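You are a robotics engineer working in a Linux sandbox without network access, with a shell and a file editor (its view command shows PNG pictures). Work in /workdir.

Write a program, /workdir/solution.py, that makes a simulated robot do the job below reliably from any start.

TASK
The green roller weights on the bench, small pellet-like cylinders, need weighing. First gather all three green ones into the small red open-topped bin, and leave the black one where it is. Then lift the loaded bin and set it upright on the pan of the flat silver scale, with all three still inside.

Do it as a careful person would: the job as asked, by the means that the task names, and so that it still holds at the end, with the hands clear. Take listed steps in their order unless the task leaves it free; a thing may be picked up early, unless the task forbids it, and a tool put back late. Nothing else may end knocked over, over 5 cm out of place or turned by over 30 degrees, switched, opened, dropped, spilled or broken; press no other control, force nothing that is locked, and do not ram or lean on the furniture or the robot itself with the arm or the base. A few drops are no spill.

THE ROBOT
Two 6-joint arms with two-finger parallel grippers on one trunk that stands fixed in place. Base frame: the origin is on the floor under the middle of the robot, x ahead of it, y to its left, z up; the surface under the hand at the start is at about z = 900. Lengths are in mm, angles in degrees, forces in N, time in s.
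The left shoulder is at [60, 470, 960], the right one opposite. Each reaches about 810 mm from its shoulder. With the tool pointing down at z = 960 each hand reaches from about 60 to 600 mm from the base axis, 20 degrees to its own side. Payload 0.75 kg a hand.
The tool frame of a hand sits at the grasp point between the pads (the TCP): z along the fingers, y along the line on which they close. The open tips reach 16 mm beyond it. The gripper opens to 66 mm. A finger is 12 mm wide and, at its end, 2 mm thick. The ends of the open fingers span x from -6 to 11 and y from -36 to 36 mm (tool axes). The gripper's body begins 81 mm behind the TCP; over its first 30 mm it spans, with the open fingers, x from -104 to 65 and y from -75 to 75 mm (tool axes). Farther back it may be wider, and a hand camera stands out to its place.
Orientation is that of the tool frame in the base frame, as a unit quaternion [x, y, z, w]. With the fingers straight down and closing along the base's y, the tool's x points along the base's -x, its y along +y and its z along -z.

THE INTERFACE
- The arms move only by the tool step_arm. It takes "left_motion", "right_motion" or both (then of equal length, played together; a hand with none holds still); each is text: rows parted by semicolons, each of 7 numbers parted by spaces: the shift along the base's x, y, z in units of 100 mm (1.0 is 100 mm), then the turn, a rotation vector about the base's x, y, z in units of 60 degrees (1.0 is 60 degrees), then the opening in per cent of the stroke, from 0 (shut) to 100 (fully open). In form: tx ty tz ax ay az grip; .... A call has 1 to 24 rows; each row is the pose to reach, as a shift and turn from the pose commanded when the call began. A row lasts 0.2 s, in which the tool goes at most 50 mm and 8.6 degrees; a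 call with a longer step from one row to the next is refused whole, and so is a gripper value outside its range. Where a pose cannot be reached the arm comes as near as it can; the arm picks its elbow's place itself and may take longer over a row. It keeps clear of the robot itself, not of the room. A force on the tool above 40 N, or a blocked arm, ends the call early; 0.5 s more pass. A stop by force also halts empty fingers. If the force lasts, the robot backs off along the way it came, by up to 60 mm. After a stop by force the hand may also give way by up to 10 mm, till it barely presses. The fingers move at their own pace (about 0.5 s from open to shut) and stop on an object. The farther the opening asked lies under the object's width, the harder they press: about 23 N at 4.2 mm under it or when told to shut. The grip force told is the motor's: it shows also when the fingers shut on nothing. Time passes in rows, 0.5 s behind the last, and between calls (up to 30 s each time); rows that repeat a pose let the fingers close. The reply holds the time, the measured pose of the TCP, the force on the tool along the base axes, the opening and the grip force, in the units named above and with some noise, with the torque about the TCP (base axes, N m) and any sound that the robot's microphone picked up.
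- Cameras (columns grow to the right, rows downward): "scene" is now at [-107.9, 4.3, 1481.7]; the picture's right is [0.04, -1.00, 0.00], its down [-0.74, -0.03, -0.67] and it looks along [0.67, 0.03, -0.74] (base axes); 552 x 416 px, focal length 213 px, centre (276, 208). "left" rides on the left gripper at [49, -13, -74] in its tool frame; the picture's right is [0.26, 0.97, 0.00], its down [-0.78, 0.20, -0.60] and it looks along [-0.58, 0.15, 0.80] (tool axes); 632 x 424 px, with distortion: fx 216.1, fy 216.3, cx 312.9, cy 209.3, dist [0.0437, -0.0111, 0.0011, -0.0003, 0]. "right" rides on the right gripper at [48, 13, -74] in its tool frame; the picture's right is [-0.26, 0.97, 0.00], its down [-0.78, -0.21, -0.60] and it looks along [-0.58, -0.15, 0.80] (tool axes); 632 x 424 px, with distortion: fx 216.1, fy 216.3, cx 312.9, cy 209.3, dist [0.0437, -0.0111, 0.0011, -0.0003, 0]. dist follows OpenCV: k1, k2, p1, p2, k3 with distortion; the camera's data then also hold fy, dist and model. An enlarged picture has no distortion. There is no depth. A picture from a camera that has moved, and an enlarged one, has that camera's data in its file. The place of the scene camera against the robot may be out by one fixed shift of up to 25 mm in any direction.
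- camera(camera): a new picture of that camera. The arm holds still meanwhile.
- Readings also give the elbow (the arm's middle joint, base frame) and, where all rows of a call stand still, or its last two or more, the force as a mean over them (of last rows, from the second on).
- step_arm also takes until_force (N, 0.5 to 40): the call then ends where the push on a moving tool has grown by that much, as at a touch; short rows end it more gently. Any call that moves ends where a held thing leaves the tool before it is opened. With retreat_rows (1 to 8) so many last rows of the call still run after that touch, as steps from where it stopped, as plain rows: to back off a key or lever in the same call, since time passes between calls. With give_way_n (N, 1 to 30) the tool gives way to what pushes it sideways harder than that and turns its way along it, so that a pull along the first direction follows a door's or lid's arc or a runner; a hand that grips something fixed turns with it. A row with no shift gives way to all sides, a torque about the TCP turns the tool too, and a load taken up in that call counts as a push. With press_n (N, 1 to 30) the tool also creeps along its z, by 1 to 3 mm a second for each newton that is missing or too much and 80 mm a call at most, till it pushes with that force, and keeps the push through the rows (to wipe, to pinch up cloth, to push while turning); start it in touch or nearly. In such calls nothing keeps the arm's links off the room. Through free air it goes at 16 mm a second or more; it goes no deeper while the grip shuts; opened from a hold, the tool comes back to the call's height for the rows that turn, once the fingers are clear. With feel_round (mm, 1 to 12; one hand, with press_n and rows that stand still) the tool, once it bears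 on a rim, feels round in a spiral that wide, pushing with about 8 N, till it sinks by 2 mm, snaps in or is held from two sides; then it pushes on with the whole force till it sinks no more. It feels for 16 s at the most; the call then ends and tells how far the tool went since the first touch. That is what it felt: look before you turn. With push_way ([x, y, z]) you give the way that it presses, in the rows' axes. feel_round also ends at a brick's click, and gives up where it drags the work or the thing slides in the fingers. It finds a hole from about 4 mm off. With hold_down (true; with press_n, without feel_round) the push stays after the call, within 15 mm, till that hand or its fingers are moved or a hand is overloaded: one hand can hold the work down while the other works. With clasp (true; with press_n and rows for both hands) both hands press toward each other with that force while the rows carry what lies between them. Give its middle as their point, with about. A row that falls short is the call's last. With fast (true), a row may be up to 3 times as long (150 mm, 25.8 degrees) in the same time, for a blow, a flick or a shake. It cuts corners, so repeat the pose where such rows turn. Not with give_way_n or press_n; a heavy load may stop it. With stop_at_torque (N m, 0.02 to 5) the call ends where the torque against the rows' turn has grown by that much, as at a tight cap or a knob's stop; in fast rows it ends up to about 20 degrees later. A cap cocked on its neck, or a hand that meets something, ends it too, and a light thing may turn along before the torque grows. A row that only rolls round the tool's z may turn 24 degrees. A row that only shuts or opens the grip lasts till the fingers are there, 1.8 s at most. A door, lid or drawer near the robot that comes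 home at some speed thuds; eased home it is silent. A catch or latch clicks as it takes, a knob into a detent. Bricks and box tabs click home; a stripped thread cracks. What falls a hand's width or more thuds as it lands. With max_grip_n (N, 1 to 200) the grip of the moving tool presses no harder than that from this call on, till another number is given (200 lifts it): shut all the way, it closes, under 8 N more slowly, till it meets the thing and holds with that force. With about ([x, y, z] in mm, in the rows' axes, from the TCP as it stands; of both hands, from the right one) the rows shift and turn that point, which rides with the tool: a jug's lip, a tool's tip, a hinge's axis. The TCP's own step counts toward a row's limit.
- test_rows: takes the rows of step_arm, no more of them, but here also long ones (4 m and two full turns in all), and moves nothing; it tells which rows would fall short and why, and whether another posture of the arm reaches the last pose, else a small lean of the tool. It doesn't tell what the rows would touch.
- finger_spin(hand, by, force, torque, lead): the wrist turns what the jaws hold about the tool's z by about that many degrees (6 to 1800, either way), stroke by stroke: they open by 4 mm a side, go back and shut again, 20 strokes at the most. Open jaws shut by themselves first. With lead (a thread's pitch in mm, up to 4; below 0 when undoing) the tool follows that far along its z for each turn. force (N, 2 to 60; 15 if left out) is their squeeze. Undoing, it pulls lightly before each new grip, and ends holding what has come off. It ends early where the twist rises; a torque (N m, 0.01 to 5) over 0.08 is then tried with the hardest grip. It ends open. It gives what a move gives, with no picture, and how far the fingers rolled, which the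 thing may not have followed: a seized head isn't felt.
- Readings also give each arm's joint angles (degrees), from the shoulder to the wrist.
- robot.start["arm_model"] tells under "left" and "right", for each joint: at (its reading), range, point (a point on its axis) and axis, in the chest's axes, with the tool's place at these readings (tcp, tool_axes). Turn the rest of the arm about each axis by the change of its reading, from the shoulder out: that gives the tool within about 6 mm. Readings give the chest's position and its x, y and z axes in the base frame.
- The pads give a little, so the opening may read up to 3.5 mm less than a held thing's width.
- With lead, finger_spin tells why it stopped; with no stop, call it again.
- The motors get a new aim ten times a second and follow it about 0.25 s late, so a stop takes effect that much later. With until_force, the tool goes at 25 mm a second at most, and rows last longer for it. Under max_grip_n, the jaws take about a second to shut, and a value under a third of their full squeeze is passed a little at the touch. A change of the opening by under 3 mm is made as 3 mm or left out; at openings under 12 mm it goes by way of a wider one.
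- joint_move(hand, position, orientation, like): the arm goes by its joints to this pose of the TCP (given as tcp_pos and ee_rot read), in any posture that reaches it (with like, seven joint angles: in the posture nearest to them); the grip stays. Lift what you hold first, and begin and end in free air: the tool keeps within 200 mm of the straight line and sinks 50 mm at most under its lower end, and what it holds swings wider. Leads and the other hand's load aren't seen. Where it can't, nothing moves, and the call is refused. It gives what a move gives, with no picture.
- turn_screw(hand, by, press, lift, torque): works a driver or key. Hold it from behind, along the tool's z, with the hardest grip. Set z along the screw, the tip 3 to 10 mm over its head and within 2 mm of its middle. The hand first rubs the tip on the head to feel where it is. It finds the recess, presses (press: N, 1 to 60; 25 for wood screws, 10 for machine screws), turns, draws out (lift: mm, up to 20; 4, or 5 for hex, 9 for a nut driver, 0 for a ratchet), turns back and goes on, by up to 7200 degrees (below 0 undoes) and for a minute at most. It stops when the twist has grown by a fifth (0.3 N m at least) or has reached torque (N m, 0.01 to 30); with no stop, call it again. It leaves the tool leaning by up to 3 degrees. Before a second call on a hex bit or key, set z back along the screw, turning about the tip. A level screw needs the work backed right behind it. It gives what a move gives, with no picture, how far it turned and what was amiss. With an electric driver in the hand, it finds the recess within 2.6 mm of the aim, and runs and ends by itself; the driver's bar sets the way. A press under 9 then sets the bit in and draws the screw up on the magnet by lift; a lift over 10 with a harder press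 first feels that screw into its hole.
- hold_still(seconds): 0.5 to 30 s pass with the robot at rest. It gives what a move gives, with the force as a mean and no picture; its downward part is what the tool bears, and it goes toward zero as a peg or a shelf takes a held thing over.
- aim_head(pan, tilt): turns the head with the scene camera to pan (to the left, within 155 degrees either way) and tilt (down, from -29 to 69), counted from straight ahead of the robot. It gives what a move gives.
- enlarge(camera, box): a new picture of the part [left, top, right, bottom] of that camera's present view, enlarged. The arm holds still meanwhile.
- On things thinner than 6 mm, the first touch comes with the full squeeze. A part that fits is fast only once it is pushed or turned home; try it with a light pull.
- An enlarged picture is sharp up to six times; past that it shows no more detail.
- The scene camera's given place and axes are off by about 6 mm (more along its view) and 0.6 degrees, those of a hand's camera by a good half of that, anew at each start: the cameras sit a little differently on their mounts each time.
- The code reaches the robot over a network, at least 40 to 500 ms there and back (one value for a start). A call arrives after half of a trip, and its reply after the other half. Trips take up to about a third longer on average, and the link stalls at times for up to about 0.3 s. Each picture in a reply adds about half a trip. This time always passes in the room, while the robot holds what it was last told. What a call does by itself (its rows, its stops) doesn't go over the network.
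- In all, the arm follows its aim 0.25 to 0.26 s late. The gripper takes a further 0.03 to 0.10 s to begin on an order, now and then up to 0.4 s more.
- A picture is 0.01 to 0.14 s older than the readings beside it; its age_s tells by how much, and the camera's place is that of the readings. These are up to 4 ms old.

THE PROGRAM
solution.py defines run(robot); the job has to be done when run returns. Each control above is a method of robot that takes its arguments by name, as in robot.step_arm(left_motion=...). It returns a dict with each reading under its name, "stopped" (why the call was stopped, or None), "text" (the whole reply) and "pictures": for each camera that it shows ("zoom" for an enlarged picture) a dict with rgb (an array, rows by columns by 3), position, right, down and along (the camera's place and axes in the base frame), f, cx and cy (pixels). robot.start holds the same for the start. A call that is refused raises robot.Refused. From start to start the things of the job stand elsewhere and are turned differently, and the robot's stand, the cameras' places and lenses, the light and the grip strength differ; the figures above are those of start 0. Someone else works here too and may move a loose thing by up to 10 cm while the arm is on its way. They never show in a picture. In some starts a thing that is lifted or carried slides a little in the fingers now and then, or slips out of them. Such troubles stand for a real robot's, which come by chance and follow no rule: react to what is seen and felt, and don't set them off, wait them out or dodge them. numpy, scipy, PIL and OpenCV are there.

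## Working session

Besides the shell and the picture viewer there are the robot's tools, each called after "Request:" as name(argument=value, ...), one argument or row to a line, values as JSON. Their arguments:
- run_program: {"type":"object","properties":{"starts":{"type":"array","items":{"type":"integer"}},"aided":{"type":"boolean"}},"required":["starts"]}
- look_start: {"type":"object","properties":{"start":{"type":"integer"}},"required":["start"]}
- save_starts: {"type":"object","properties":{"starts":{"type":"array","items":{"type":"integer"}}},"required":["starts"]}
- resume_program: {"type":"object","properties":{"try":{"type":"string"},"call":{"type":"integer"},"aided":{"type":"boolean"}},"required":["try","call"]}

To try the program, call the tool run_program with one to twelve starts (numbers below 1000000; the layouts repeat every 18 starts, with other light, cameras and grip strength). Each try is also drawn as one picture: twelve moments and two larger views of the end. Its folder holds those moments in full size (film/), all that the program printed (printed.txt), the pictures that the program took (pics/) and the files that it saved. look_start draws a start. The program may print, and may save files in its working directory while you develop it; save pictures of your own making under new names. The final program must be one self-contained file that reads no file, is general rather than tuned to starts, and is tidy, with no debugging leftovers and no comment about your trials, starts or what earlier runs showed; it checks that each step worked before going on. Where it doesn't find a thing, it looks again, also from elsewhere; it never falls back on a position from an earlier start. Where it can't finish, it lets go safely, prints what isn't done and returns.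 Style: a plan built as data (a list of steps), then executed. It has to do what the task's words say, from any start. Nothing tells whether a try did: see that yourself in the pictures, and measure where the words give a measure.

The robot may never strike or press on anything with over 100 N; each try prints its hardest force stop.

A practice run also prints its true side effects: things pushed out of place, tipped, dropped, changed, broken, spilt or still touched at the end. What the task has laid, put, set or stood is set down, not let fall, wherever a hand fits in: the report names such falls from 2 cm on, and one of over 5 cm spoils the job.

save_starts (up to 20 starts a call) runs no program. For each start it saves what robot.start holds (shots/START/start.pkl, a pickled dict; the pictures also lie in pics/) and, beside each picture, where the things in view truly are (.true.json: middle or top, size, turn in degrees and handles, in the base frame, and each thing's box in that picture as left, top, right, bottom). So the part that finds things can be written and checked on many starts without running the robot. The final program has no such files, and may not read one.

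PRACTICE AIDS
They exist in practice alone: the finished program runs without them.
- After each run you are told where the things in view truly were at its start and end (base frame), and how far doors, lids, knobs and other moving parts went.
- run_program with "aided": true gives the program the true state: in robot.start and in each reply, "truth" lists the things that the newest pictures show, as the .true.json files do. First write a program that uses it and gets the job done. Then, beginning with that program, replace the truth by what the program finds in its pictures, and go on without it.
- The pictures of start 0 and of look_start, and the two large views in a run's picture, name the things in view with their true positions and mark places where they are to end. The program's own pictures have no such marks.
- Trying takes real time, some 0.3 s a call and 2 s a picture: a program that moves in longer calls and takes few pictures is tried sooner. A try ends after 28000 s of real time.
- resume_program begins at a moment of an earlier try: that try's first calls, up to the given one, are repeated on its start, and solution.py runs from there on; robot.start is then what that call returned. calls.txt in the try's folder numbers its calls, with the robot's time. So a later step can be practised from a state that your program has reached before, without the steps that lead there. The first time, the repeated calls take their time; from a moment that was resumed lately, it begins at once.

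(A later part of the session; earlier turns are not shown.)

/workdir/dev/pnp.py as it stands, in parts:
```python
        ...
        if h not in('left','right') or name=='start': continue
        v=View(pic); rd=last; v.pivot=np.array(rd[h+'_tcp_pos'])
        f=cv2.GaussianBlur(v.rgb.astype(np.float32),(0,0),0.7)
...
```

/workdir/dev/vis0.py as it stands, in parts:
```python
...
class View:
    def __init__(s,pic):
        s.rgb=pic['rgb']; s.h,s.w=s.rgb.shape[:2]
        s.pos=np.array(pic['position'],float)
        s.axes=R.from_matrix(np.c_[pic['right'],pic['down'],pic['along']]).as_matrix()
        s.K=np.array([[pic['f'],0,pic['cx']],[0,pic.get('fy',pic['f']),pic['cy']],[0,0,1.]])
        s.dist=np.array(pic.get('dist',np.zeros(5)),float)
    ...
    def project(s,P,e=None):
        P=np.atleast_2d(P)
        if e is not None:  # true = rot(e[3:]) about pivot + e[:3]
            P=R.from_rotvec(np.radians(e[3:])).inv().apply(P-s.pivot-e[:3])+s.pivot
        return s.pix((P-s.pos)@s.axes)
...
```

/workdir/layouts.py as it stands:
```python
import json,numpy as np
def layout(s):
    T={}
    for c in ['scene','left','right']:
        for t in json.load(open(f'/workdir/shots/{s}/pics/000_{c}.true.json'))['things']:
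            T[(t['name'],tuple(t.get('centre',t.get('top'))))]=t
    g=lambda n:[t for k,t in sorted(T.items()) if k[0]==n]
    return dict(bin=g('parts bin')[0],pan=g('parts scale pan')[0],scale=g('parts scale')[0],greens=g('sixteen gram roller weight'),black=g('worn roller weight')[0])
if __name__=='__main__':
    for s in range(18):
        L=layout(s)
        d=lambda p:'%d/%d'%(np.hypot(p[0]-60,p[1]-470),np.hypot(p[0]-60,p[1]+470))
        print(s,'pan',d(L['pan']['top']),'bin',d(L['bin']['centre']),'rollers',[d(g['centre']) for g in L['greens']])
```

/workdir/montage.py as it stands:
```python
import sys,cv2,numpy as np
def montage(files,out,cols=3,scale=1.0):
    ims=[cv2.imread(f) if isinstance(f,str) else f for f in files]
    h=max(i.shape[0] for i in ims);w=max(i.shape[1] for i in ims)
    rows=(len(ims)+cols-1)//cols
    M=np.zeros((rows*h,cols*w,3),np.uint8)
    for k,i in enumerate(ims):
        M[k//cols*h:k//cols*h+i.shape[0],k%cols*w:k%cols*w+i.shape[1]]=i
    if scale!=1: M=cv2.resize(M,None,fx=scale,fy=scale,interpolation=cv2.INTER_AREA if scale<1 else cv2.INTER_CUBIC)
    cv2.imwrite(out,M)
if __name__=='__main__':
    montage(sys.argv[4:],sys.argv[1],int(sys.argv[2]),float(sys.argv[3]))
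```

```bash
cd /workdir
cat > dev/col.py <<'E'
import sys; sys.path.insert(0,'dev'); sys.path.insert(0,'.')
from vis0 import *
import json
def lc(c): c=np.array(c,float)+4; return np.round([np.log(c[0]/c[1]),np.log(c[2]/c[1])],2)
for s in range(18):
    d=pickle.load(open(f'shots/{s}/start.pkl','rb'))
    for cam in ('scene','left'):
        v=View(d['pictures'][cam]); T=json.load(open(f'shots/{s}/pics/000_{cam}.true.json'))['things']
        f=v.rgb.astype(float)+4; a=np.log(f[...,0]/f[...,1]); b=np.log(f[...,2]/f[...,1])
        g=np.stack(np.meshgrid(np.arange(380,600,5),np.arange(-300,300,5),[900]),-1).reshape(-1,3); u=v.project(g).round().astype(int)
        u=u[(u[:,0]>=0)&(u[:,0]<v.w)&(u[:,1]>=0)&(u[:,1]<v.h)]; c=v.rgb[u[:,1],u[:,0]].astype(float)
        c=c[(c[:,1]>c[:,0]*1.1)&(c[:,1]>60)]; bench=np.median(c,0); o=f'{s} {cam[0]} bench {bench} {lc(bench)}'
        a0,b0=lc(bench); seen=set()
        for t in T:
            if 'box' not in t or t['name'] in seen: continue
            l,tp,r,bt=t['box']; A=a[tp:bt,l:r].ravel()-a0;B=b[tp:bt,l:r].ravel()-b0;G=f[tp:bt,l:r,1].ravel()/bench[1]
            if t['name'].startswith('six'): m=(B<-.25)&(A<0)
            elif t['name']=='parts bin': m=A>1
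            elif t['name']=='parts scale': m=(A>.2)&(A<.8)&(G>.6)
            else: continue
            if m.sum()>5: seen.add(t['name']); o+=f" {t['name'][:7]} {np.median(A[m]):.2f} {np.median(B[m]):.2f} {np.median(G[m]):.2f}"
        if s<11 or s==16: print(o)
E
python3 dev/col.py
```

```text
0 s bench [ 75. 103. 114.] [-0.3  0.1] sixteen -0.33 -0.45 0.92 parts b 1.75 -0.61 0.27 parts s 0.32 -0.16 0.83
0 l bench [ 74.  99. 109.] [-0.28  0.09] parts b 1.70 -0.50 0.34 sixteen -0.26 -0.49 1.31 parts s 0.31 -0.17 0.98
1 s bench [ 90. 120. 126.] [-0.28  0.05] sixteen -0.31 -0.47 0.88 parts b 1.67 -0.57 0.28 parts s 0.33 -0.16 0.82
1 l bench [ 82. 108. 111.] [-0.26  0.03] sixteen -0.27 -0.48 1.14 parts b 1.64 -0.49 0.34 parts s 0.31 -0.16 0.94
2 s bench [ 79. 102. 107.] [-0.24  0.05] sixteen -0.37 -0.45 0.80 parts b 1.74 -0.68 0.27 parts s 0.30 -0.15 0.85
2 l bench [ 88. 108. 111.] [-0.2   0.03] parts b 1.65 -0.58 0.37 sixteen -0.30 -0.50 1.14 parts s 0.28 -0.14 1.02
3 s bench [ 72.  95. 101.] [-0.26  0.06] sixteen -0.27 -0.48 0.93 parts b 1.64 -0.55 0.32 parts s 0.31 -0.16 0.81
3 l bench [80. 93. 89.] [-0.14 -0.04] parts b 1.66 -0.59 0.35 sixteen -0.41 -0.53 0.92 parts s 0.29 -0.15 0.95
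4 s bench [ 93. 124. 130.] [-0.28  0.05] sixteen -0.30 -0.44 0.84 parts b 1.61 -0.54 0.43 parts s 0.32 -0.17 0.79
4 l bench [ 98. 127. 133.] [-0.25  0.04] sixteen -0.34 -0.50 0.94 parts b 1.54 -0.46 0.46 parts s 0.31 -0.17 0.80
5 s bench [ 81. 102. 104.] [-0.22  0.02] sixteen -0.14 -0.46 0.92 parts b 1.68 -0.62 0.36 parts s 0.34 -0.17 0.69
5 l bench [100. 124. 128.] [-0.21  0.03] parts b 1.63 -0.57 0.39 parts s 0.29 -0.17 0.70
6 s bench [ 80. 107. 116.] [-0.28  0.08] sixteen -0.35 -0.44 0.77 parts b 1.79 -0.67 0.25 parts s 0.30 -0.15 0.90
6 l bench [ 80.  99. 107.] [-0.2   0.07] parts b 1.66 -0.54 0.36 parts s 0.28 -0.16 1.13
7 s bench [71. 93. 94.] [-0.26  0.01] sixteen -0.38 -0.50 0.91 parts b 1.60 -0.48 0.34 parts s 0.31 -0.14 0.98
7 l bench [77. 97. 99.] [-0.22  0.02]
8 s bench [83. 97. 93.] [-0.15 -0.04] sixteen -0.18 -0.36 0.73 parts b 1.63 -0.57 0.33 parts s 0.32 -0.15 0.84
8 l bench [79. 97. 97.] [-0.2  0. ] parts b 1.59 -0.51 0.42 sixteen -0.29 -0.49 1.36 parts s 0.31 -0.16 0.94
9 s bench [ 68.  92. 100.] [-0.29  0.08] parts b 1.64 -0.54 0.43 sixteen -0.29 -0.45 1.14 parts s 0.31 -0.14 1.02
9 l bench [ 82. 108. 116.] [-0.26  0.07] parts b 1.35 -0.26 0.21 parts s 0.32 -0.17 1.01
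10 s bench [ 86. 112. 113.] [-0.25  0.01] sixteen -0.29 -0.48 0.86 parts b 1.59 -0.52 0.39 parts s 0.31 -0.16 0.80
10 l bench [ 89. 113. 113.] [-0.23  0.  ] sixteen -0.25 -0.46 0.81 parts b 1.57 -0.50 0.37 parts s 0.30 -0.16 0.81
16 s bench [ 98. 115. 109.] [-0.15 -0.05] sixteen -0.28 -0.47 0.88 parts b 1.66 -0.67 0.33 parts s 0.31 -0.16 0.76
16 l bench [ 84. 104. 102.] [-0.2  -0.02] sixteen -0.40 -0.49 0.92 parts b 1.66 -0.62 0.38 parts s 0.31 -0.16 0.85
```

```bash
cd /workdir; mkdir -p src; cat > src/a_head.py <<'E'
"""Gather the three green rollers into the red bin, then set the bin on the scale.

The scene camera maps the bench; the hand cameras steer every grip and every setting down.
Lengths are in mm and angles in degrees, in the base frame unless a name says otherwise.
"""
import itertools
from dataclasses import dataclass, field, replace

import cv2
import numpy as np
from scipy import ndimage
from scipy.optimize import least_squares
from scipy.spatial.transform import Rotation

ROLLERS_WANTED = 3
ROLLER_RADIUS, ROLLER_LENGTH, BUSH_RADIUS = 11.5, 18.0, 6.8
BIN_HALF_WIDTH, BIN_HALF_DEPTH, BIN_HEIGHT, BIN_WALL = 50.0, 52.5, 52.0, 3.0
BIN_SIDE = [(52.5, 0), (52.5, 52), (-27.5, 52), (-49.5, 28), (-52.5, 25), (-52.5, 0)]  # (y, z); low front at -y
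SCALE_HALF_LENGTH, SCALE_HALF_WIDTH, SCALE_HEIGHT = 110.0, 85.0, 18.0
PAN_OFFSET, DISPLAY_OFFSET = 18.0, -86.0  # along the scale's length, from its middle
NOMINAL_BENCH = 900.0

STROKE, TIP_Z = 66.0, 16.0
TIP_HALF_WIDTH, TIP_THICKNESS, FINGER_LENGTH = 6.0, 2.0, 66.0
EDGE_FLARE, INNER_FLARE, OUTER_FLARE = 0.31, 0.08, 0.40  # growth per mm behind the tip

UP = np.array([0.0, 0.0, 1.0])


class Setback(Exception):
    """A step did not work; the job goes on from a fresh look at the bench."""


# ---------------------------------------------------------------- geometry

def turn(vector):
    """Rotation matrix of a rotation vector in degrees."""
    return Rotation.from_rotvec(np.asarray(vector, float), degrees=True).as_matrix()


def turn_vector(matrix):
    return Rotation.from_matrix(matrix).as_rotvec(degrees=True)


def yawed(angle):
    return turn([0, 0, angle])


def heading(vector):
    return float(np.degrees(np.arctan2(vector[1], vector[0])))


def wrapped(angle, period=360.0):
    return (angle + period / 2) % period - period / 2


def apart(a, b):
    """Level distance between points."""
    return np.linalg.norm((np.asarray(a) - np.asarray(b))[..., :2], axis=-1)


def grid(xs, ys, z):
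    return np.array([(x, y, z) for x in xs for y in ys], float)


def along_path(corners, spacing):
    """Points along a polyline, at most `spacing` from each other."""
    corners = np.asarray(corners, float)
    legs = [np.linspace(a, b, int(np.linalg.norm(b - a) / spacing) + 1, endpoint=False)
            for a, b in zip(corners, corners[1:])]
    return np.concatenate(legs + [corners[-1:]])


def circle(radius, z, count=24):
    angles = np.linspace(0, 2 * np.pi, count, endpoint=False)
    return np.c_[radius * np.cos(angles), radius * np.sin(angles), np.full(count, z)]


@dataclass(frozen=True, eq=False)
class Pose:
    place: np.ndarray
    axes: np.ndarray = field(default_factory=lambda: np.eye(3))

    def to_base(self, points):
        return np.asarray(points, float) @ self.axes.T + self.place

    def to_own(self, points):
        return (np.asarray(points, float) - self.place) @ self.axes

    def __matmul__(self, other):
        return Pose(self.to_base(other.place), self.axes @ other.axes)

    def inverse(self):
        return Pose(self.to_own(np.zeros(3)), self.axes.T)

    def shifted(self, shift):
        return Pose(self.place + shift, self.axes)

    def nudged(self, change):
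        """Shifted by change[:3] and turned on the spot by change[3:]."""
        return Pose(self.place + change[:3], turn(change[3:]) @ self.axes)

    def backed_off(self, distance):
        return self.shifted(-distance * self.axes[:, 2])

    @property
    def lean(self):
        """Angle between the own z axis and the vertical line."""
        return float(np.degrees(np.arccos(min(1.0, abs(self.axes[2, 2])))))


def tool_axes(yaw, tilt):
    """Fingers down and closing level, their tips swung out by `tilt` toward `yaw`."""
    return yawed(yaw) @ turn([0, 180 - tilt, 0])


# ---------------------------------------------------------------- shapes, as lists of convex parts

def bin_shape():
    left, right = (np.array([(x, y, z) for y, z in BIN_SIDE]) for x in (-BIN_HALF_WIDTH, BIN_HALF_WIDTH))
    faces = [left, right] + [np.array([left[i], left[j], right[j], right[i]]) for i, j in ((0, 1), (0, 5), (4, 5))]
    return [along_path(np.r_[face, face[:1]], 20) for face in faces]


def scale_shape(corner=18.0):
    """The top face, which holds the scale's origin."""
    ring = circle(corner, 0)
    return [ring + np.sign(ring + 1e-9) * [SCALE_HALF_LENGTH - corner, SCALE_HALF_WIDTH - corner, 0]]


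def finger_shape(opening, length):
    def section(side, s):
        half = TIP_HALF_WIDTH + EDGE_FLARE * s
        return [(x, side * (opening / 2 + y), TIP_Z - s) for x in (-half, half)
                for y in (INNER_FLARE * s, TIP_THICKNESS + OUTER_FLARE * s)]
    return [np.array(section(side, 0) + section(side, length)) for side in (-1, 1)]


BIN = bin_shape()
SCALE = scale_shape()
ROLLER = [np.r_[circle(ROLLER_RADIUS, -ROLLER_LENGTH / 2), circle(ROLLER_RADIUS, ROLLER_LENGTH / 2)]]
E
cat > src/b_vision.py <<'E'


# ---------------------------------------------------------------- pictures

class View:
    """An undistorted picture with its camera and with its pixels sorted by colour."""

    def __init__(self, picture, camera):
        self.camera = camera
        self.focal = np.array([picture["f"], picture.get("fy", picture["f"])], float)
        self.centre = np.array([picture["cx"], picture["cy"]], float)
        self.rgb = np.asarray(picture["rgb"], np.float32)[..., :3]
        if picture.get("dist") is not None:
            lens = np.array([[self.focal[0], 0, self.centre[0]], [0, self.focal[1], self.centre[1]], [0, 0, 1]])
            maps = cv2.initUndistortRectifyMap(lens, np.asarray(picture["dist"], float), None, lens,
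                                               self.rgb.shape[1::-1], cv2.CV_32FC1)
            self.rgb = cv2.remap(self.rgb, *maps, cv2.INTER_LINEAR)
        self.size = self.rgb.shape[:2]
        self.hidden = ndimage.binary_dilation(self.rgb.max(axis=2) == 0, iterations=2)
        self._sort_colours()

    def _sort_colours(self):
        """Hues count from the bench top's hue, which takes out the camera's colour cast."""
        smooth = cv2.GaussianBlur(self.rgb, (0, 0), 0.8) + 4
        warm, cool = np.log(smooth[..., 0] / smooth[..., 1]), np.log(smooth[..., 2] / smooth[..., 1])
        top = (abs(warm + 0.27) < 0.2) & (abs(cool - 0.05) < 0.17) & (smooth[..., 1] > 60)
        if top.sum() < 1500:
            neutral = (-0.24, 0.03, 105.0)
        else:
            neutral = [np.median(layer[top]) for layer in (warm, cool, smooth[..., 1])]
        warm, cool = warm - neutral[0], cool - neutral[1]
        self.light = smooth.max(axis=2) / neutral[2]
        self.red = (warm > 0.95) & (self.light > 0.2)
        self.green = (cool < -0.25) & (warm < 0.12) & (self.light > 0.2)
        self.brass = (cool < -0.5) & (warm > 0.2) & (warm < 0.85)
        self.bench = (abs(cool - 0.03) < 0.17) & (warm < 0.15) & (warm > -0.55) & (self.light > 0.25)
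        self.silver = (abs(warm - 0.33) < 0.17) & (abs(cool + 0.17) < 0.17) & (self.light > 0.45)

    def project(self, points):
        own = self.camera.to_own(points)
        return own[..., :2] / np.maximum(own[..., 2:], 1.0) * self.focal + self.centre

    def on_level(self, pixel, z):
        """Where the ray through a pixel comes down to height z; None if it does not."""
        ray = self.camera.axes @ np.r_[(np.asarray(pixel) - self.centre) / self.focal, 1]
        if ray[2] > -0.15 or z >= self.camera.place[2]:
            return None
        return self.camera.place + ray * (z - self.camera.place[2]) / ray[2]

    def in_front(self, points):
        return self.camera.to_own(points)[..., 2] > 8

    def sample(self, mask, pixels):
        """The mask at these pixels, False off the picture."""
        column, row = np.moveaxis(np.rint(pixels).astype(int), -1, 0)
        inside = (row >= 0) & (row < self.size[0]) & (column >= 0) & (column < self.size[1])
        return inside & mask[row * inside, column * inside]

    def shows(self, points):
        return self.in_front(points) & self.sample(~self.hidden, self.project(points))

    def draw(self, shape, pose):
        canvas = np.zeros(self.size, np.uint8)
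        for part in shape:
            points = pose.to_base(part)
            points = points[self.in_front(points)]
            if len(points) > 2:
                cv2.fillConvexPoly(canvas, cv2.convexHull(np.rint(self.project(points) * 8).astype(np.int32)), 1, shift=3)
        return canvas > 0

    def hide(self, shape, pose, margin):
        self.hidden |= grown(self.draw(shape, pose), margin)

    def outline(self, shape, pose):
        """Own-frame points on the shape's silhouette, with their outward normals in the picture."""
        points = np.concatenate(shape)
        points = points[self.in_front(pose.to_base(points))]
        if len(points) < 3:
            return np.zeros((0, 3)), np.zeros((0, 2))
        pixels = self.project(pose.to_base(points))
        hull = cv2.convexHull(pixels.astype(np.float32), returnPoints=False)[:, 0]
        middle = pixels[hull].mean(axis=0)
        found, normals = [np.zeros((0, 3))], [np.zeros((0, 2))]
        for i, j in zip(hull, np.roll(hull, 1)):
            is_edge = any(all(abs(part - points[k]).sum(axis=1).min() < 1e-6 for k in (i, j)) for part in shape)
            run = pixels[j] - pixels[i]
            length = np.linalg.norm(run)
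            if is_edge and length > 0.5:
                count = int(min(length / 4, 60)) + 1
                normal = np.array([-run[1], run[0]]) / length
                found.append(points[i] + np.outer((np.arange(count) + 0.5) / count, points[j] - points[i]))
                normals.append(np.tile(normal * np.sign(normal @ (pixels[i] - middle)), (count, 1)))
        return np.concatenate(found), np.concatenate(normals)

    def edges(self, pixels, normals, inside, outside, span):
        """For each pixel, how far along its normal `inside` gives way to `outside`; NaN where it does not."""
        half = 6
        steps = np.arange(-2 * span - half, 2 * span + half + 1) / 2
        probes = pixels[:, None] + steps[None, :, None] * normals[:, None]
        within, beyond = self.sample(inside, probes), self.sample(outside, probes)
        crossing = within[:, half:-half] & ~within[:, half + 1:1 - half] & beyond[:, 2 * half:]
        index = np.where(crossing, abs(steps[half:-half]), np.inf).argmin(axis=1)
        across = np.take_along_axis(probes, (index[:, None] + np.arange(2 * half + 1))[..., None], axis=1)
        colours = cv2.remap(self.rgb, across.astype(np.float32), None, cv2.INTER_LINEAR)
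        contrast = colours[:, 0] - colours[:, -1]
        share = np.einsum("nkc,nc->nk", colours - colours[:, -1:], contrast) / (np.sum(contrast ** 2, axis=1) + 1)[:, None]
        offsets = steps[index] + (np.clip(share, 0, 1).sum(axis=1) - 0.5) / 2
        return np.where(crossing.any(axis=1), offsets, np.nan)

    def fit(self, shapes, pose, inside, outside, freedom, spans):
        """Pull the shapes' silhouettes onto the colour border. `freedom` is the doubt in the pose's six values."""
        freedom, change = np.asarray(freedom, float), np.zeros(6)
        for span in spans:
            current = pose.nudged(change * freedom)
            points, normals = (np.concatenate(a) for a in zip(*(self.outline(shape, current) for shape in shapes)))
            if len(points) < 6:
                break
            pixels = self.project(current.to_base(points))
            offsets = self.edges(pixels, normals, inside, outside, span)
            good = np.isfinite(offsets)
            if good.sum() < 6:
                break
            points, normals = points[good], normals[good]
            wanted = np.sum(pixels[good] * normals, axis=1) + offsets[good]
            slack = max(0.7, span / 5)

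            def misfit(values):
                drawn = self.project(pose.nudged(values * freedom).to_base(points))
                gaps = (np.sum(drawn * normals, axis=1) - wanted) / slack
                return np.r_[np.sign(gaps) * np.sqrt(np.log1p(gaps ** 2)), values]
            change = least_squares(misfit, change, max_nfev=15).x
        return pose.nudged(change * freedom)


def grown(mask, margin):
    disc = cv2.getStructuringElement(cv2.MORPH_ELLIPSE, (2 * margin + 1, 2 * margin + 1))
    return cv2.dilate(mask.astype(np.uint8), disc) > 0


def blobs(mask, least):
    """Connected parts of a mask with at least so many pixels, the largest first."""
    _, labels, stats, _ = cv2.connectedComponentsWithStats(mask.astype(np.uint8))
    areas = stats[1:, cv2.CC_STAT_AREA]
    return [labels == i + 1 for i in np.argsort(-areas) if areas[i] >= least]


def centroid(mask):
    moments = cv2.moments(mask.astype(np.uint8))
    return np.array([moments["m10"], moments["m01"]]) / max(moments["m00"], 1)


def camera_of(picture):
    axes = Rotation.from_matrix(np.c_[picture["right"], picture["down"], picture["along"]]).as_matrix()
    return Pose(np.array(picture["position"], float), axes)
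E
cat > dev/fingercal.py <<'E'
import sys,pickle; sys.path.insert(0,'.')
exec(open('src/a_head.py').read()+open('src/b_vision.py').read())
from montage import montage
def fs(q,w=66,L=30):
    x0,hw,th,ef,inf,of,y0,xs=q
    def section(side,s):
        half=hw+ef*s
        return [(x+x0+xs*s,side*(w/2+y0+y),16-s) for x in(-half,half) for y in (inf*s,th+of*s)]
    return [np.array(section(sd,0)+section(sd,L)) for sd in(-1,1)]
D=[]
for s in range(18):
    d=pickle.load(open(f'shots/{s}/start.pkl','rb'))
    for h in('left','right'):
        tool=Pose(np.array(d[h+'_tcp_pos']),Rotation.from_quat(d[h+'_ee_rot']).as_matrix())
        D.append(View(d['pictures'][h],tool.inverse()@camera_of(d['pictures'][h])))
q=np.array([0,6,2,.31,.08,.4,0,0.]); I=Pose(np.zeros(3)); poses=[I]*len(D)
for it in range(4):
    M=[]
    for k,v in enumerate(D):
        dark=(v.light<0.55)
        sh=[[p] for p in fs(q)]
        poses[k]=v.fit(sh,I,dark,~dark,[3,3,3,.01,.01,.01],(12,6,3))
        for fi,p in enumerate(sh):
            pts,n=v.outline(p,poses[k]); keep=pts[:,2]>-13.9; pts,n=pts[keep],n[keep]
            px=v.project(poses[k].to_base(pts)); o=v.edges(px,n,dark,~dark,5); g=np.isfinite(o)
            # barycentric weights over the 8 corners
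            W=[]
            for x in pts[g]:
                best=None
                for i in range(8):
                    for j in range(i):
                        a,b=p[0][i],p[0][j]; t=np.clip((x-a)@(b-a)/((b-a)@(b-a)),0,1); e=np.linalg.norm(a+t*(b-a)-x)
                        if best is None or e<best[0]: best=(e,i,j,t)
                w=np.zeros(8); w[best[1]]=1-best[3]; w[best[2]]=best[3]; W.append(w)
            if W: M.append((k,fi,np.array(W),n[g],(px[g]*n[g]).sum(1)+o[g]))
    q0=np.array([0,6,2,.31,.08,.4,0,0.])
    def res(x):
        F=fs(x[:8]); T=x[8:].reshape(-1,3)
        return np.concatenate([(D[k].project(W@F[fi]+T[k])*n).sum(1)-w for k,fi,W,n,w in M]+[T.mean(0)*50,(x[:8]-q0)*[.1,.1,.5,5,5,5,3,5]])
    s=least_squares(res,np.r_[q,np.concatenate([p.place for p in poses])],loss='soft_l1',f_scale=.5,max_nfev=10); q=s.x[:8]
    T=s.x[8:].reshape(-1,3)
    print(np.round(q,3),np.median(abs(s.fun)),T.std(0),T[::2].mean(0),T[1::2].mean(0),abs(T).max(0))
ims=[]
for k in range(8):
    v=D[k]; im=cv2.resize(v.rgb[120:260,170:450,::-1].astype(np.uint8),None,fx=2,fy=2)
    for p in fs(q):
        for u in v.project(poses[k].to_base(v.outline([p],poses[k])[0])): cv2.circle(im,tuple(((u-[170,120])*2+.5).astype(int)),1,(0,255,255),-1)
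    ims.append(im)
montage(ims[:6],'m1.png',2)
E
python3 dev/fingercal.py
```

```text
[ 0.207  6.12   2.022  0.283  0.092  0.42  -0.112 -0.042] 0.4399595745453553 [2.83236581 1.89436062 3.31859621] [ 2.78023536 -0.70951146 -2.21631946] [ 3.4366514   0.07626425 -4.16239295] [ 8.16951288  4.47808547 10.90730021]
[ 2.028  5.389  2.072  0.274  0.131  0.613 -1.25  -0.14 ] 0.43817508015062856 [2.98484084 1.91899751 3.78500575] [ 3.02448876 -0.74864585 -2.9837056 ] [ 3.62610126  0.43305864 -4.25668863] [ 8.09788231  4.5567513  12.78203638]
[ 4.469  4.849  2.022  0.279  0.09   0.402 -0.473 -0.063] 0.21045256376874022 [3.06657677 1.92759242 4.0235133 ] [-0.67357539 -0.64602214  0.82040116] [ 0.01348978  0.30894501 -1.01956445] [ 7.36378434  4.49479944 12.11926445]
[ 4.175  4.842  1.847  0.273  0.094  0.457 -0.395 -0.076] 0.1868983525136727 [3.15581002 1.86228234 4.02024024] [-0.21296848 -0.49400773  0.6169957 ] [ 0.19675905  0.25489029 -0.62195099] [ 7.1951965   4.45775085 10.77264495]
```

View /workdir/m1.png

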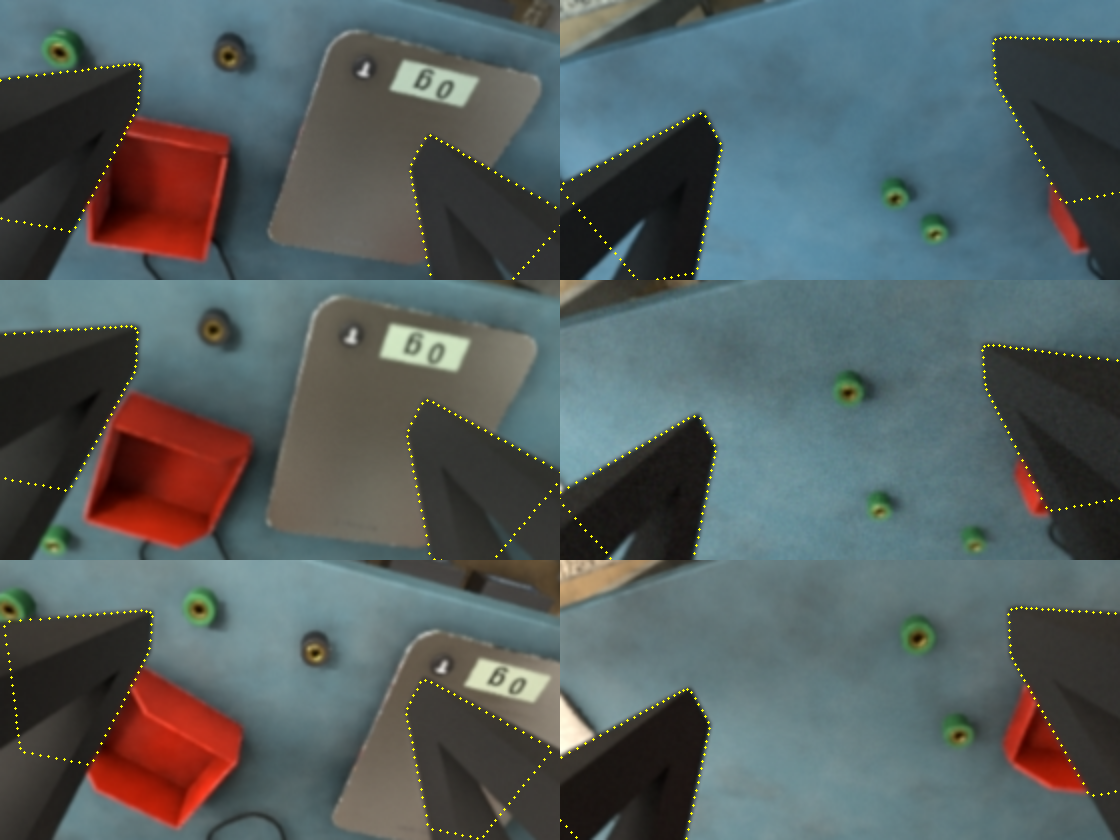

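```bash
cd /workdir; python3 - <<'E'
s=open('src/a_head.py').read()
old=s[s.index('STROKE, TIP_Z'):s.index('UP = np')]
s=s.replace(old,'''# A finger in the tool frame. Each face is (its place at the tip, its growth per mm behind the tip);
# the inner and outer faces count from half the opening.
STROKE, TIP_Z, FINGER_LENGTH = 66.0, 16.0, 66.0
FINGER_NEAR, FINGER_FAR = (8.9, 0.205), (-0.9, -0.345)
FINGER_INNER, FINGER_OUTER = (-0.4, 0.09), (1.5, 0.44)

''')
old=s[s.index('def finger_shape'):s.index('BIN = bin_shape')]
s=s.replace(old,'''def face(line, behind_tip):
    return line[0] + line[1] * behind_tip


def finger_shape(opening, length):
    return [np.array([(face(x, s), side * (opening / 2 + face(y, s)), TIP_Z - s) for s in (0, length)
                      for x in (FINGER_NEAR, FINGER_FAR) for y in (FINGER_INNER, FINGER_OUTER)])
            for side in (-1, 1)]


''')
s=s.replace("faces = [left, right] +","sides = [left, right] +").replace("return [along_path(np.r_[face, face[:1]], 20) for face in faces]","return [along_path(np.r_[side, side[:1]], 20) for side in sides]")
open('src/a_head.py','w').write(s)
E
cat > src/c_find.py <<'E'


# ---------------------------------------------------------------- finding things

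def bin_match(view, pose):
    """From 0 to 1: how well a bin at this pose explains the red and the background round it."""
    drawn = view.draw(BIN, pose) & ~view.hidden
    red = view.red & ~view.hidden
    _, labels = cv2.connectedComponents(red.astype(np.uint8))
    joined = np.isin(labels, np.unique(labels[drawn & red]))
    hits = np.sum(drawn & red)
    return hits / (np.sum(joined) + np.sum(drawn & ~red) - np.sum(drawn & (view.green | view.brass)) + 300)


def fit_bin(view, pose, freedom, spans=(24, 12, 6, 3)):
    return view.fit([BIN], pose, view.red & ~view.hidden, (view.bench | view.silver) & ~view.hidden, freedom, spans)


def search_bin(view, level, in_range):
    """The pose and match of the best bin among the red patches, whatever its place and turn."""
    red = view.red & ~view.hidden
    patches = [(b, view.on_level(centroid(b), level + BIN_HEIGHT / 2)) for b in blobs(red, 300)]
    patches = [(b, spot) for b, spot in patches if spot is not None and in_range(spot)][:4]
    rough = []
    for _, spot in patches:
        middle = centroid(np.any([b for b, other in patches if apart(spot, other) < 90], axis=0))
        wanted = view.on_level(middle, spot[2])
        for yaw in range(0, 90, 10):
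            pose = Pose(wanted - UP * BIN_HEIGHT / 2, yawed(yaw))
            for _ in range(3):
                drawn = view.draw(BIN, pose) & ~view.hidden
                got = view.on_level(centroid(drawn), spot[2]) if drawn.any() else None
                pose = pose if got is None else pose.shifted(wanted - got)
            rough.append((bin_match(view, pose), pose))
    if not rough:
        return None, 0.0
    best = max(rough, key=lambda r: r[0])[1]
    fits = [fit_bin(view, Pose(best.place, best.axes @ yawed(quarter)), [20, 20, 10, 1.5, 1.5, 10])
            for quarter in (0, 90, 180, 270)]
    return max(((pose, bin_match(view, pose)) for pose in fits), key=lambda r: r[1])


def top_view(view, mask, xs, ys, z):
    """The mask as seen from above on the level z, with x along the rows and y along the columns."""
    points = np.stack(np.meshgrid(xs, ys, [z], indexing="ij"), axis=-1)[:, :, 0]
    return view.sample(mask & ~view.hidden, view.project(points)) & view.in_front(points)


def search_scale(view, level, xs, ys):
    """The pose and match of the best silver slab with bench top round it; its x runs away from its display."""
    top = level + SCALE_HEIGHT
    silver, bench = (top_view(view, mask, xs, ys, top).astype(np.float32) for mask in (view.silver, view.bench))
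    ticks = np.arange(-40, 41) * (xs[1] - xs[0])
    cells = np.stack(np.meshgrid(ticks, ticks, [0], indexing="ij"), axis=-1)[:, :, 0]
    best, pose = -np.inf, None
    for yaw in range(-90, 90, 5):
        beyond = np.max(abs(cells @ yawed(yaw))[..., :2] - [SCALE_HALF_LENGTH, SCALE_HALF_WIDTH], axis=-1)
        slab, border = (beyond < 0).astype(np.float32), ((beyond > 0) & (beyond < 20)).astype(np.float32)
        score = (cv2.filter2D(silver - 3 * bench, -1, slab / slab.sum(), borderType=cv2.BORDER_CONSTANT)
                 + cv2.filter2D(bench - silver, -1, border / border.sum(), borderType=cv2.BORDER_CONSTANT)) / 2
        if score.max() > best:
            i, j = np.unravel_index(score.argmax(), score.shape)
            best, pose = score.max(), Pose(np.array([xs[i], ys[j], top]), yawed(yaw))
    pose = fit_scale(view, pose)
    patch = grid(np.linspace(-8, 8, 5), np.linspace(-25, 25, 15), 0) + [DISPLAY_OFFSET, 0, 0]
    ways = [Pose(pose.place, pose.axes @ yawed(half)) for half in (0, 180)]
    return max(ways, key=lambda way: view.sample(~view.silver & ~view.red, view.project(way.to_base(patch))).sum()), best


def fit_scale(view, pose):
    return view.fit([SCALE], pose, ~view.bench & ~view.red & ~view.hidden, view.bench & ~view.hidden,
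                    [8, 8, 0, 0, 0, 4], (10, 5, 3))


def roller_postures(spot, floor):
    """A roller standing, and lying in various directions, on the floor at this spot."""
    lying = [Pose(np.r_[spot[:2], floor + ROLLER_RADIUS], yawed(yaw) @ turn([0, 90, 0])) for yaw in range(0, 180, 15)]
    return [Pose(np.r_[spot[:2], floor + ROLLER_LENGTH / 2])] + lying


def is_lying(roller):
    return roller.lean > 45


def best_roller(view, patch, taken, floor_at):
    """The roller pose that best explains a green patch, and its match."""
    spot = view.on_level(centroid(patch), floor_at(None) + ROLLER_LENGTH / 2)
    floor = floor_at(spot)
    spot = view.on_level(centroid(patch), floor + ROLLER_LENGTH / 2)
    unknown, core = view.hidden | taken, ~(view.green | view.bench | view.red | view.silver)
    body_votes = np.select([unknown, view.green, view.red, core], [0, 1, -0.3, -0.3], -1).astype(np.float32)
    bush_votes = np.select([unknown, view.brass, view.red, core], [0, 2, -0.3, 1], -1).astype(np.float32)
    postures = roller_postures(spot, floor)
    area = view.draw(ROLLER, postures[0]).sum()
    radius = int(1.8 * ROLLER_RADIUS * view.focal[0] / view.camera.to_own(spot)[2]) + 3
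    x, y, width, height = cv2.boundingRect(patch.astype(np.uint8))
    left, top = max(x - 2 * radius, 0), max(y - 2 * radius, 0)
    window = np.s_[top:y + height + 2 * radius, left:x + width + 2 * radius]
    near = grown(patch[window], radius // 2)
    best = (-np.inf, None)
    for pose in postures:
        end = np.sign(pose.to_own(view.camera.place)[2]) * ROLLER_LENGTH / 2
        stencil = np.zeros((2 * radius + 1, 2 * radius + 1), np.uint8)
        for value, part in ((1, ROLLER[0]), (2, circle(BUSH_RADIUS, end))):
            pixels = view.project(pose.to_base(part)) - view.project(pose.place) + radius
            cv2.fillConvexPoly(stencil, cv2.convexHull(np.rint(pixels * 8).astype(np.int32)), value, shift=3)
        score = sum(cv2.filter2D(votes[window], -1, (stencil == value).astype(np.float32), borderType=cv2.BORDER_CONSTANT)
                    for value, votes in ((1, body_votes), (2, bush_votes))) / max(area, np.count_nonzero(stencil))
        score = np.where(near, score - 0.08 * is_lying(pose), -np.inf)
        row, column = np.unravel_index(score.argmax(), score.shape)
        place = view.on_level((column + left, row + top), pose.place[2])
        if score.max() > best[0] and place is not None:
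            best = (score.max(), Pose(place, pose.axes))
    return best[1], best[0]


def find_green_rollers(view, floor_at, in_range):
    """(pose, match) of each green roller. `floor_at` tells the height of what bears a thing at a spot."""
    found, taken = [], np.zeros(view.size, bool)
    for patch in blobs(ndimage.binary_opening(view.green & ~view.hidden), 20):
        spot = view.on_level(centroid(patch), floor_at(None) + SCALE_HEIGHT + ROLLER_LENGTH / 2)
        if spot is None or not in_range(spot):
            continue
        area = np.pi * (ROLLER_RADIUS * view.focal[0] / view.camera.to_own(spot)[2]) ** 2
        round_it = grown(patch, 6) & ~grown(patch, 3) & ~view.hidden
        plain = view.bench | view.red | view.silver | view.green | view.brass | (view.light < 0.4)
        if patch.sum() > 6 * area or np.sum(round_it & plain) < 0.6 * round_it.sum():
            continue
        for _ in range(ROLLERS_WANTED):
            rest = blobs(ndimage.binary_opening(patch & ~taken), 0.1 * area)
            if not rest:
                break
            pose, match = best_roller(view, rest[0], taken, floor_at)
            if match < 0.15 or any(np.linalg.norm(pose.place - other.place) < 15 for other, _ in found):
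                break
            found.append((pose, match))
            taken |= grown(view.draw(ROLLER, pose), 2)
    return found


def find_other_rollers(view, level, in_range):
    """Poses of rollers that are not green, known by their brass bush in a dark body."""
    found = []
    for bush in blobs(ndimage.binary_closing(view.brass & ~view.hidden, iterations=2), 12):
        x, y, width, height = cv2.boundingRect(bush.astype(np.uint8))
        top = view.on_level((x + (width - 1) / 2, y + (height - 1) / 2), level + ROLLER_LENGTH)
        if top is None or not in_range(top):
            continue
        size = max(width, height) * view.camera.to_own(top)[2] / view.focal[0]
        body = view.project(top + circle(9.5, 0))
        dark = view.sample((view.light < 0.85) & ~view.green & ~view.red & ~view.hidden, body)
        round_it = view.sample(view.bench | view.hidden, view.project(top + circle(30, -9)))
        if 8 < size < 22 and dark.mean() > 0.7 and round_it.mean() > 0.4:
            found.append(Pose(top - UP * ROLLER_LENGTH / 2))
    return found


def fit_roller(view, pose, freedom):
    """Refine a roller's place by its silhouette, whose size tells the distance."""
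    body = ndimage.binary_fill_holes(view.green | view.brass) & ~view.hidden
    spin = 10 if is_lying(pose) else 0
    return view.fit([ROLLER], pose, body, (view.bench | view.silver) & ~view.hidden, [*freedom, 0, 0, spin], (8, 4, 2))


def fit_fingertips(view, tool, opening):
    """The tool's pose as the picture shows it, or None if the fingertips do not stand out."""
    tips = [[part] for part in finger_shape(opening, 30)]
    dark = (view.light < 0.55) & ~view.red
    pose = view.fit(tips, tool, dark, ~dark, [4, 4, 4, 0, 0, 0], (26, 14, 7, 3))
    for tip in tips:
        points, normals = view.outline(tip, pose)
        real = points[:, 2] > TIP_Z - 29.9
        offsets = view.edges(view.project(pose.to_base(points[real])), normals[real], dark, ~dark, 3)
        if np.mean(abs(offsets) < 1.2) < 0.6:
            return None
    return pose
E
cat > dev/t_find.py <<'E'
import sys,pickle,time; sys.path.insert(0,'.')
exec(open('src/a_head.py').read()+open('src/b_vision.py').read()+open('src/c_find.py').read())
from montage import montage
import layouts
np.set_printoptions(precision=1,suppress=True)
inr=lambda p:200<p[0]<760 and abs(p[1])<600
for s in range(18):
    d=pickle.load(open(f'shots/{s}/start.pkl','rb')); o=[]
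    for h in('left','right'):
        tool=Pose(np.array(d[h+'_tcp_pos']),Rotation.from_quat(d[h+'_ee_rot']).as_matrix())
        p=fit_fingertips(View(d['pictures'][h],camera_of(d['pictures'][h])),tool,66)
        o.append(None if p is None else tool.to_own(p.place))
    print(s,*o,end='; ')
print()
for s in (1,2,4,11):
    log=pickle.load(open(f'runs/004_start{s}/log.pkl','rb')); L=layouts.layout(s)
    Z=[r['pictures']['zoom'] for n,k,r,c in log if n=='enlarge'][:3]
    V=[View(p,camera_of(p)) for p in Z]
    for v in (V[0],V[2]):
        t=time.time(); b,m=search_bin(v,900,inr); b=fit_bin(v,b,[20,20,20,3,3,5],(4,3)); tb=np.r_[L['bin']['centre'][:2],900]
        print(s,'bin',b.place-tb,'yaw %.1f lean %.1f match %.3f %.3f t %.1f'%(wrapped(heading(b.axes[:,0])-L['bin']['yaw']),b.lean,m,bin_match(v,b),time.time()-t))
        if v is V[0]: off=tb-b.place
    for v in V: v.camera=v.camera.shifted(off)
    t=time.time(); sc,m=search_scale(V[1],900,np.arange(200,800,4.),np.arange(-600,600,4.)); print('  scale',sc.to_base([18,0,0])-L['pan']['top'],'%.1f %.2f %.1f'%(heading(sc.axes[:,0]),m,time.time()-t))
    t=time.time(); G=find_green_rollers(V[2],lambda p:900,inr); T=np.array([g['centre'] for g in L['greens']])
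    print('  green',[(g.place-T[apart(T,g.place).argmin()],round(float(m),2),is_lying(g)) for g,m in G],'%.1f'%(time.time()-t))
    print('  other',[g.place-L['black']['centre'] for g in find_other_rollers(V[2],900,inr)])
E
python3 dev/t_find.py
```

```text
0 [-1.7 -1.5 -3.1] [ 3.1  1.8 -1.1]; 1 [ 1.6 -2.2 -0.5] [-1.4 -1.3 -2.8]; 2 [-1.1  0.7  4. ] [  4.5   2.2 -11.1]; 3 None [-5.2 -1.   7.6]; 4 [ 4.8 -2.7 -1.3] [ 3.   3.6 -2.2]; 5 [ 2.1 -1.5 -0.5] [-1.6 -0.3 -0.4]; 6 [ 3.2  1.3 -2.8] [ 3.   0.5 -6.6]; 7 None [ 3.4  1.1 -5. ]; 8 [-0.5  2.5 -0.1] [ 1.2  3.  -4.1]; 9 [ 2.5 -1.8  1.4] [ 1.8  0.6 -0.9]; 10 [-0.3 -0.4  2.3] [-0.2 -1.1  5.3]; 11 [ 1.1  2.1 -0.1] [ 4.7 -1.2 -1.3]; 12 [-4.6  0.4  6.6] [-1.1 -4.4  0.7]; 13 [-1.9 -0.8  1.2] [ 3.3 -1.7 -3.1]; 14 [-7.  -0.8  5.2] [ 0.   1.  -3.1]; 15 [-0.1  1.7 -2.3] [-6.4 -0.7  7.5]; 16 [-1.7 -1.2  3.6] [-4.8  1.   2.7]; 17 [-3.  -4.5 -0.6] [-0.4  2.   0.4]; 
1 bin [ 9.7 10.1 -3.4] yaw 0.3 lean 0.1 match 0.983 0.983 t 0.3
1 bin [ 9.2 10.9 -2.4] yaw 0.4 lean 0.7 match 0.933 0.932 t 0.3
  scale [-2.   1.9  0. ] -0.2 0.98 0.3
  green [(array([ 0.7, -2. ,  0. ]), 0.78, False), (array([ 1.4, -0.1,  0. ]), 0.71, False), (array([-0.6,  0.4,  0. ]), 0.77, False)] 0.2
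  other [array([-1.4,  0.4,  0. ])]
2 bin [ 7.3 -9.  20. ] yaw -0.1 lean 1.1 match 0.985 0.985 t 0.3
2 bin [ 6.6 -8.2 21. ] yaw 0.2 lean 0.3 match 0.942 0.942 t 0.3
  scale [-2.2  2.5  0. ] 0.2 0.95 0.3
  green [(array([-2.6,  1. ,  0. ]), 0.84, False), (array([-2. , -0.5,  0. ]), 0.8, False), (array([-1.3,  0.5,  0. ]), 0.83, False)] 0.2
  other [array([-2.1,  1.9,  0. ])]
4 bin [ 8.5 14.  17.6] yaw -0.1 lean 0.3 match 0.956 0.956 t 0.3
4 bin [ 9.7 14.4 18.2] yaw -0.1 lean 1.0 match 0.898 0.893 t 0.3
  scale [-1.2 -0.3  0. ] 0.2 0.94 0.3
  green [(array([-0.6,  0. ,  0. ]), 0.76, False), (array([0.4, 0.4, 0. ]), 0.75, False), (array([-1.7,  0.1,  0. ]), 0.77, False)] 0.2
  other [array([-0.6, -0.3,  0. ])]
11 bin [17.6 14.1 11.2] yaw -1.1 lean 1.4 match 0.967 0.966 t 0.3
11 bin [23.9 15.6  6.3] yaw -0.8 lean 0.8 match 0.928 0.926 t 0.2
  scale [-2.5  1.7  0. ] 0.5 0.90 0.3
  green [(array([-2.7,  1. ,  0. ]), 0.86, False), (array([-1. ,  0.9,  0. ]), 0.8, False), (array([-1.8,  0.5,  0. ]), 0.8, False)] 0.2
  other [array([-2.8,  1.4,  0. ])]
```

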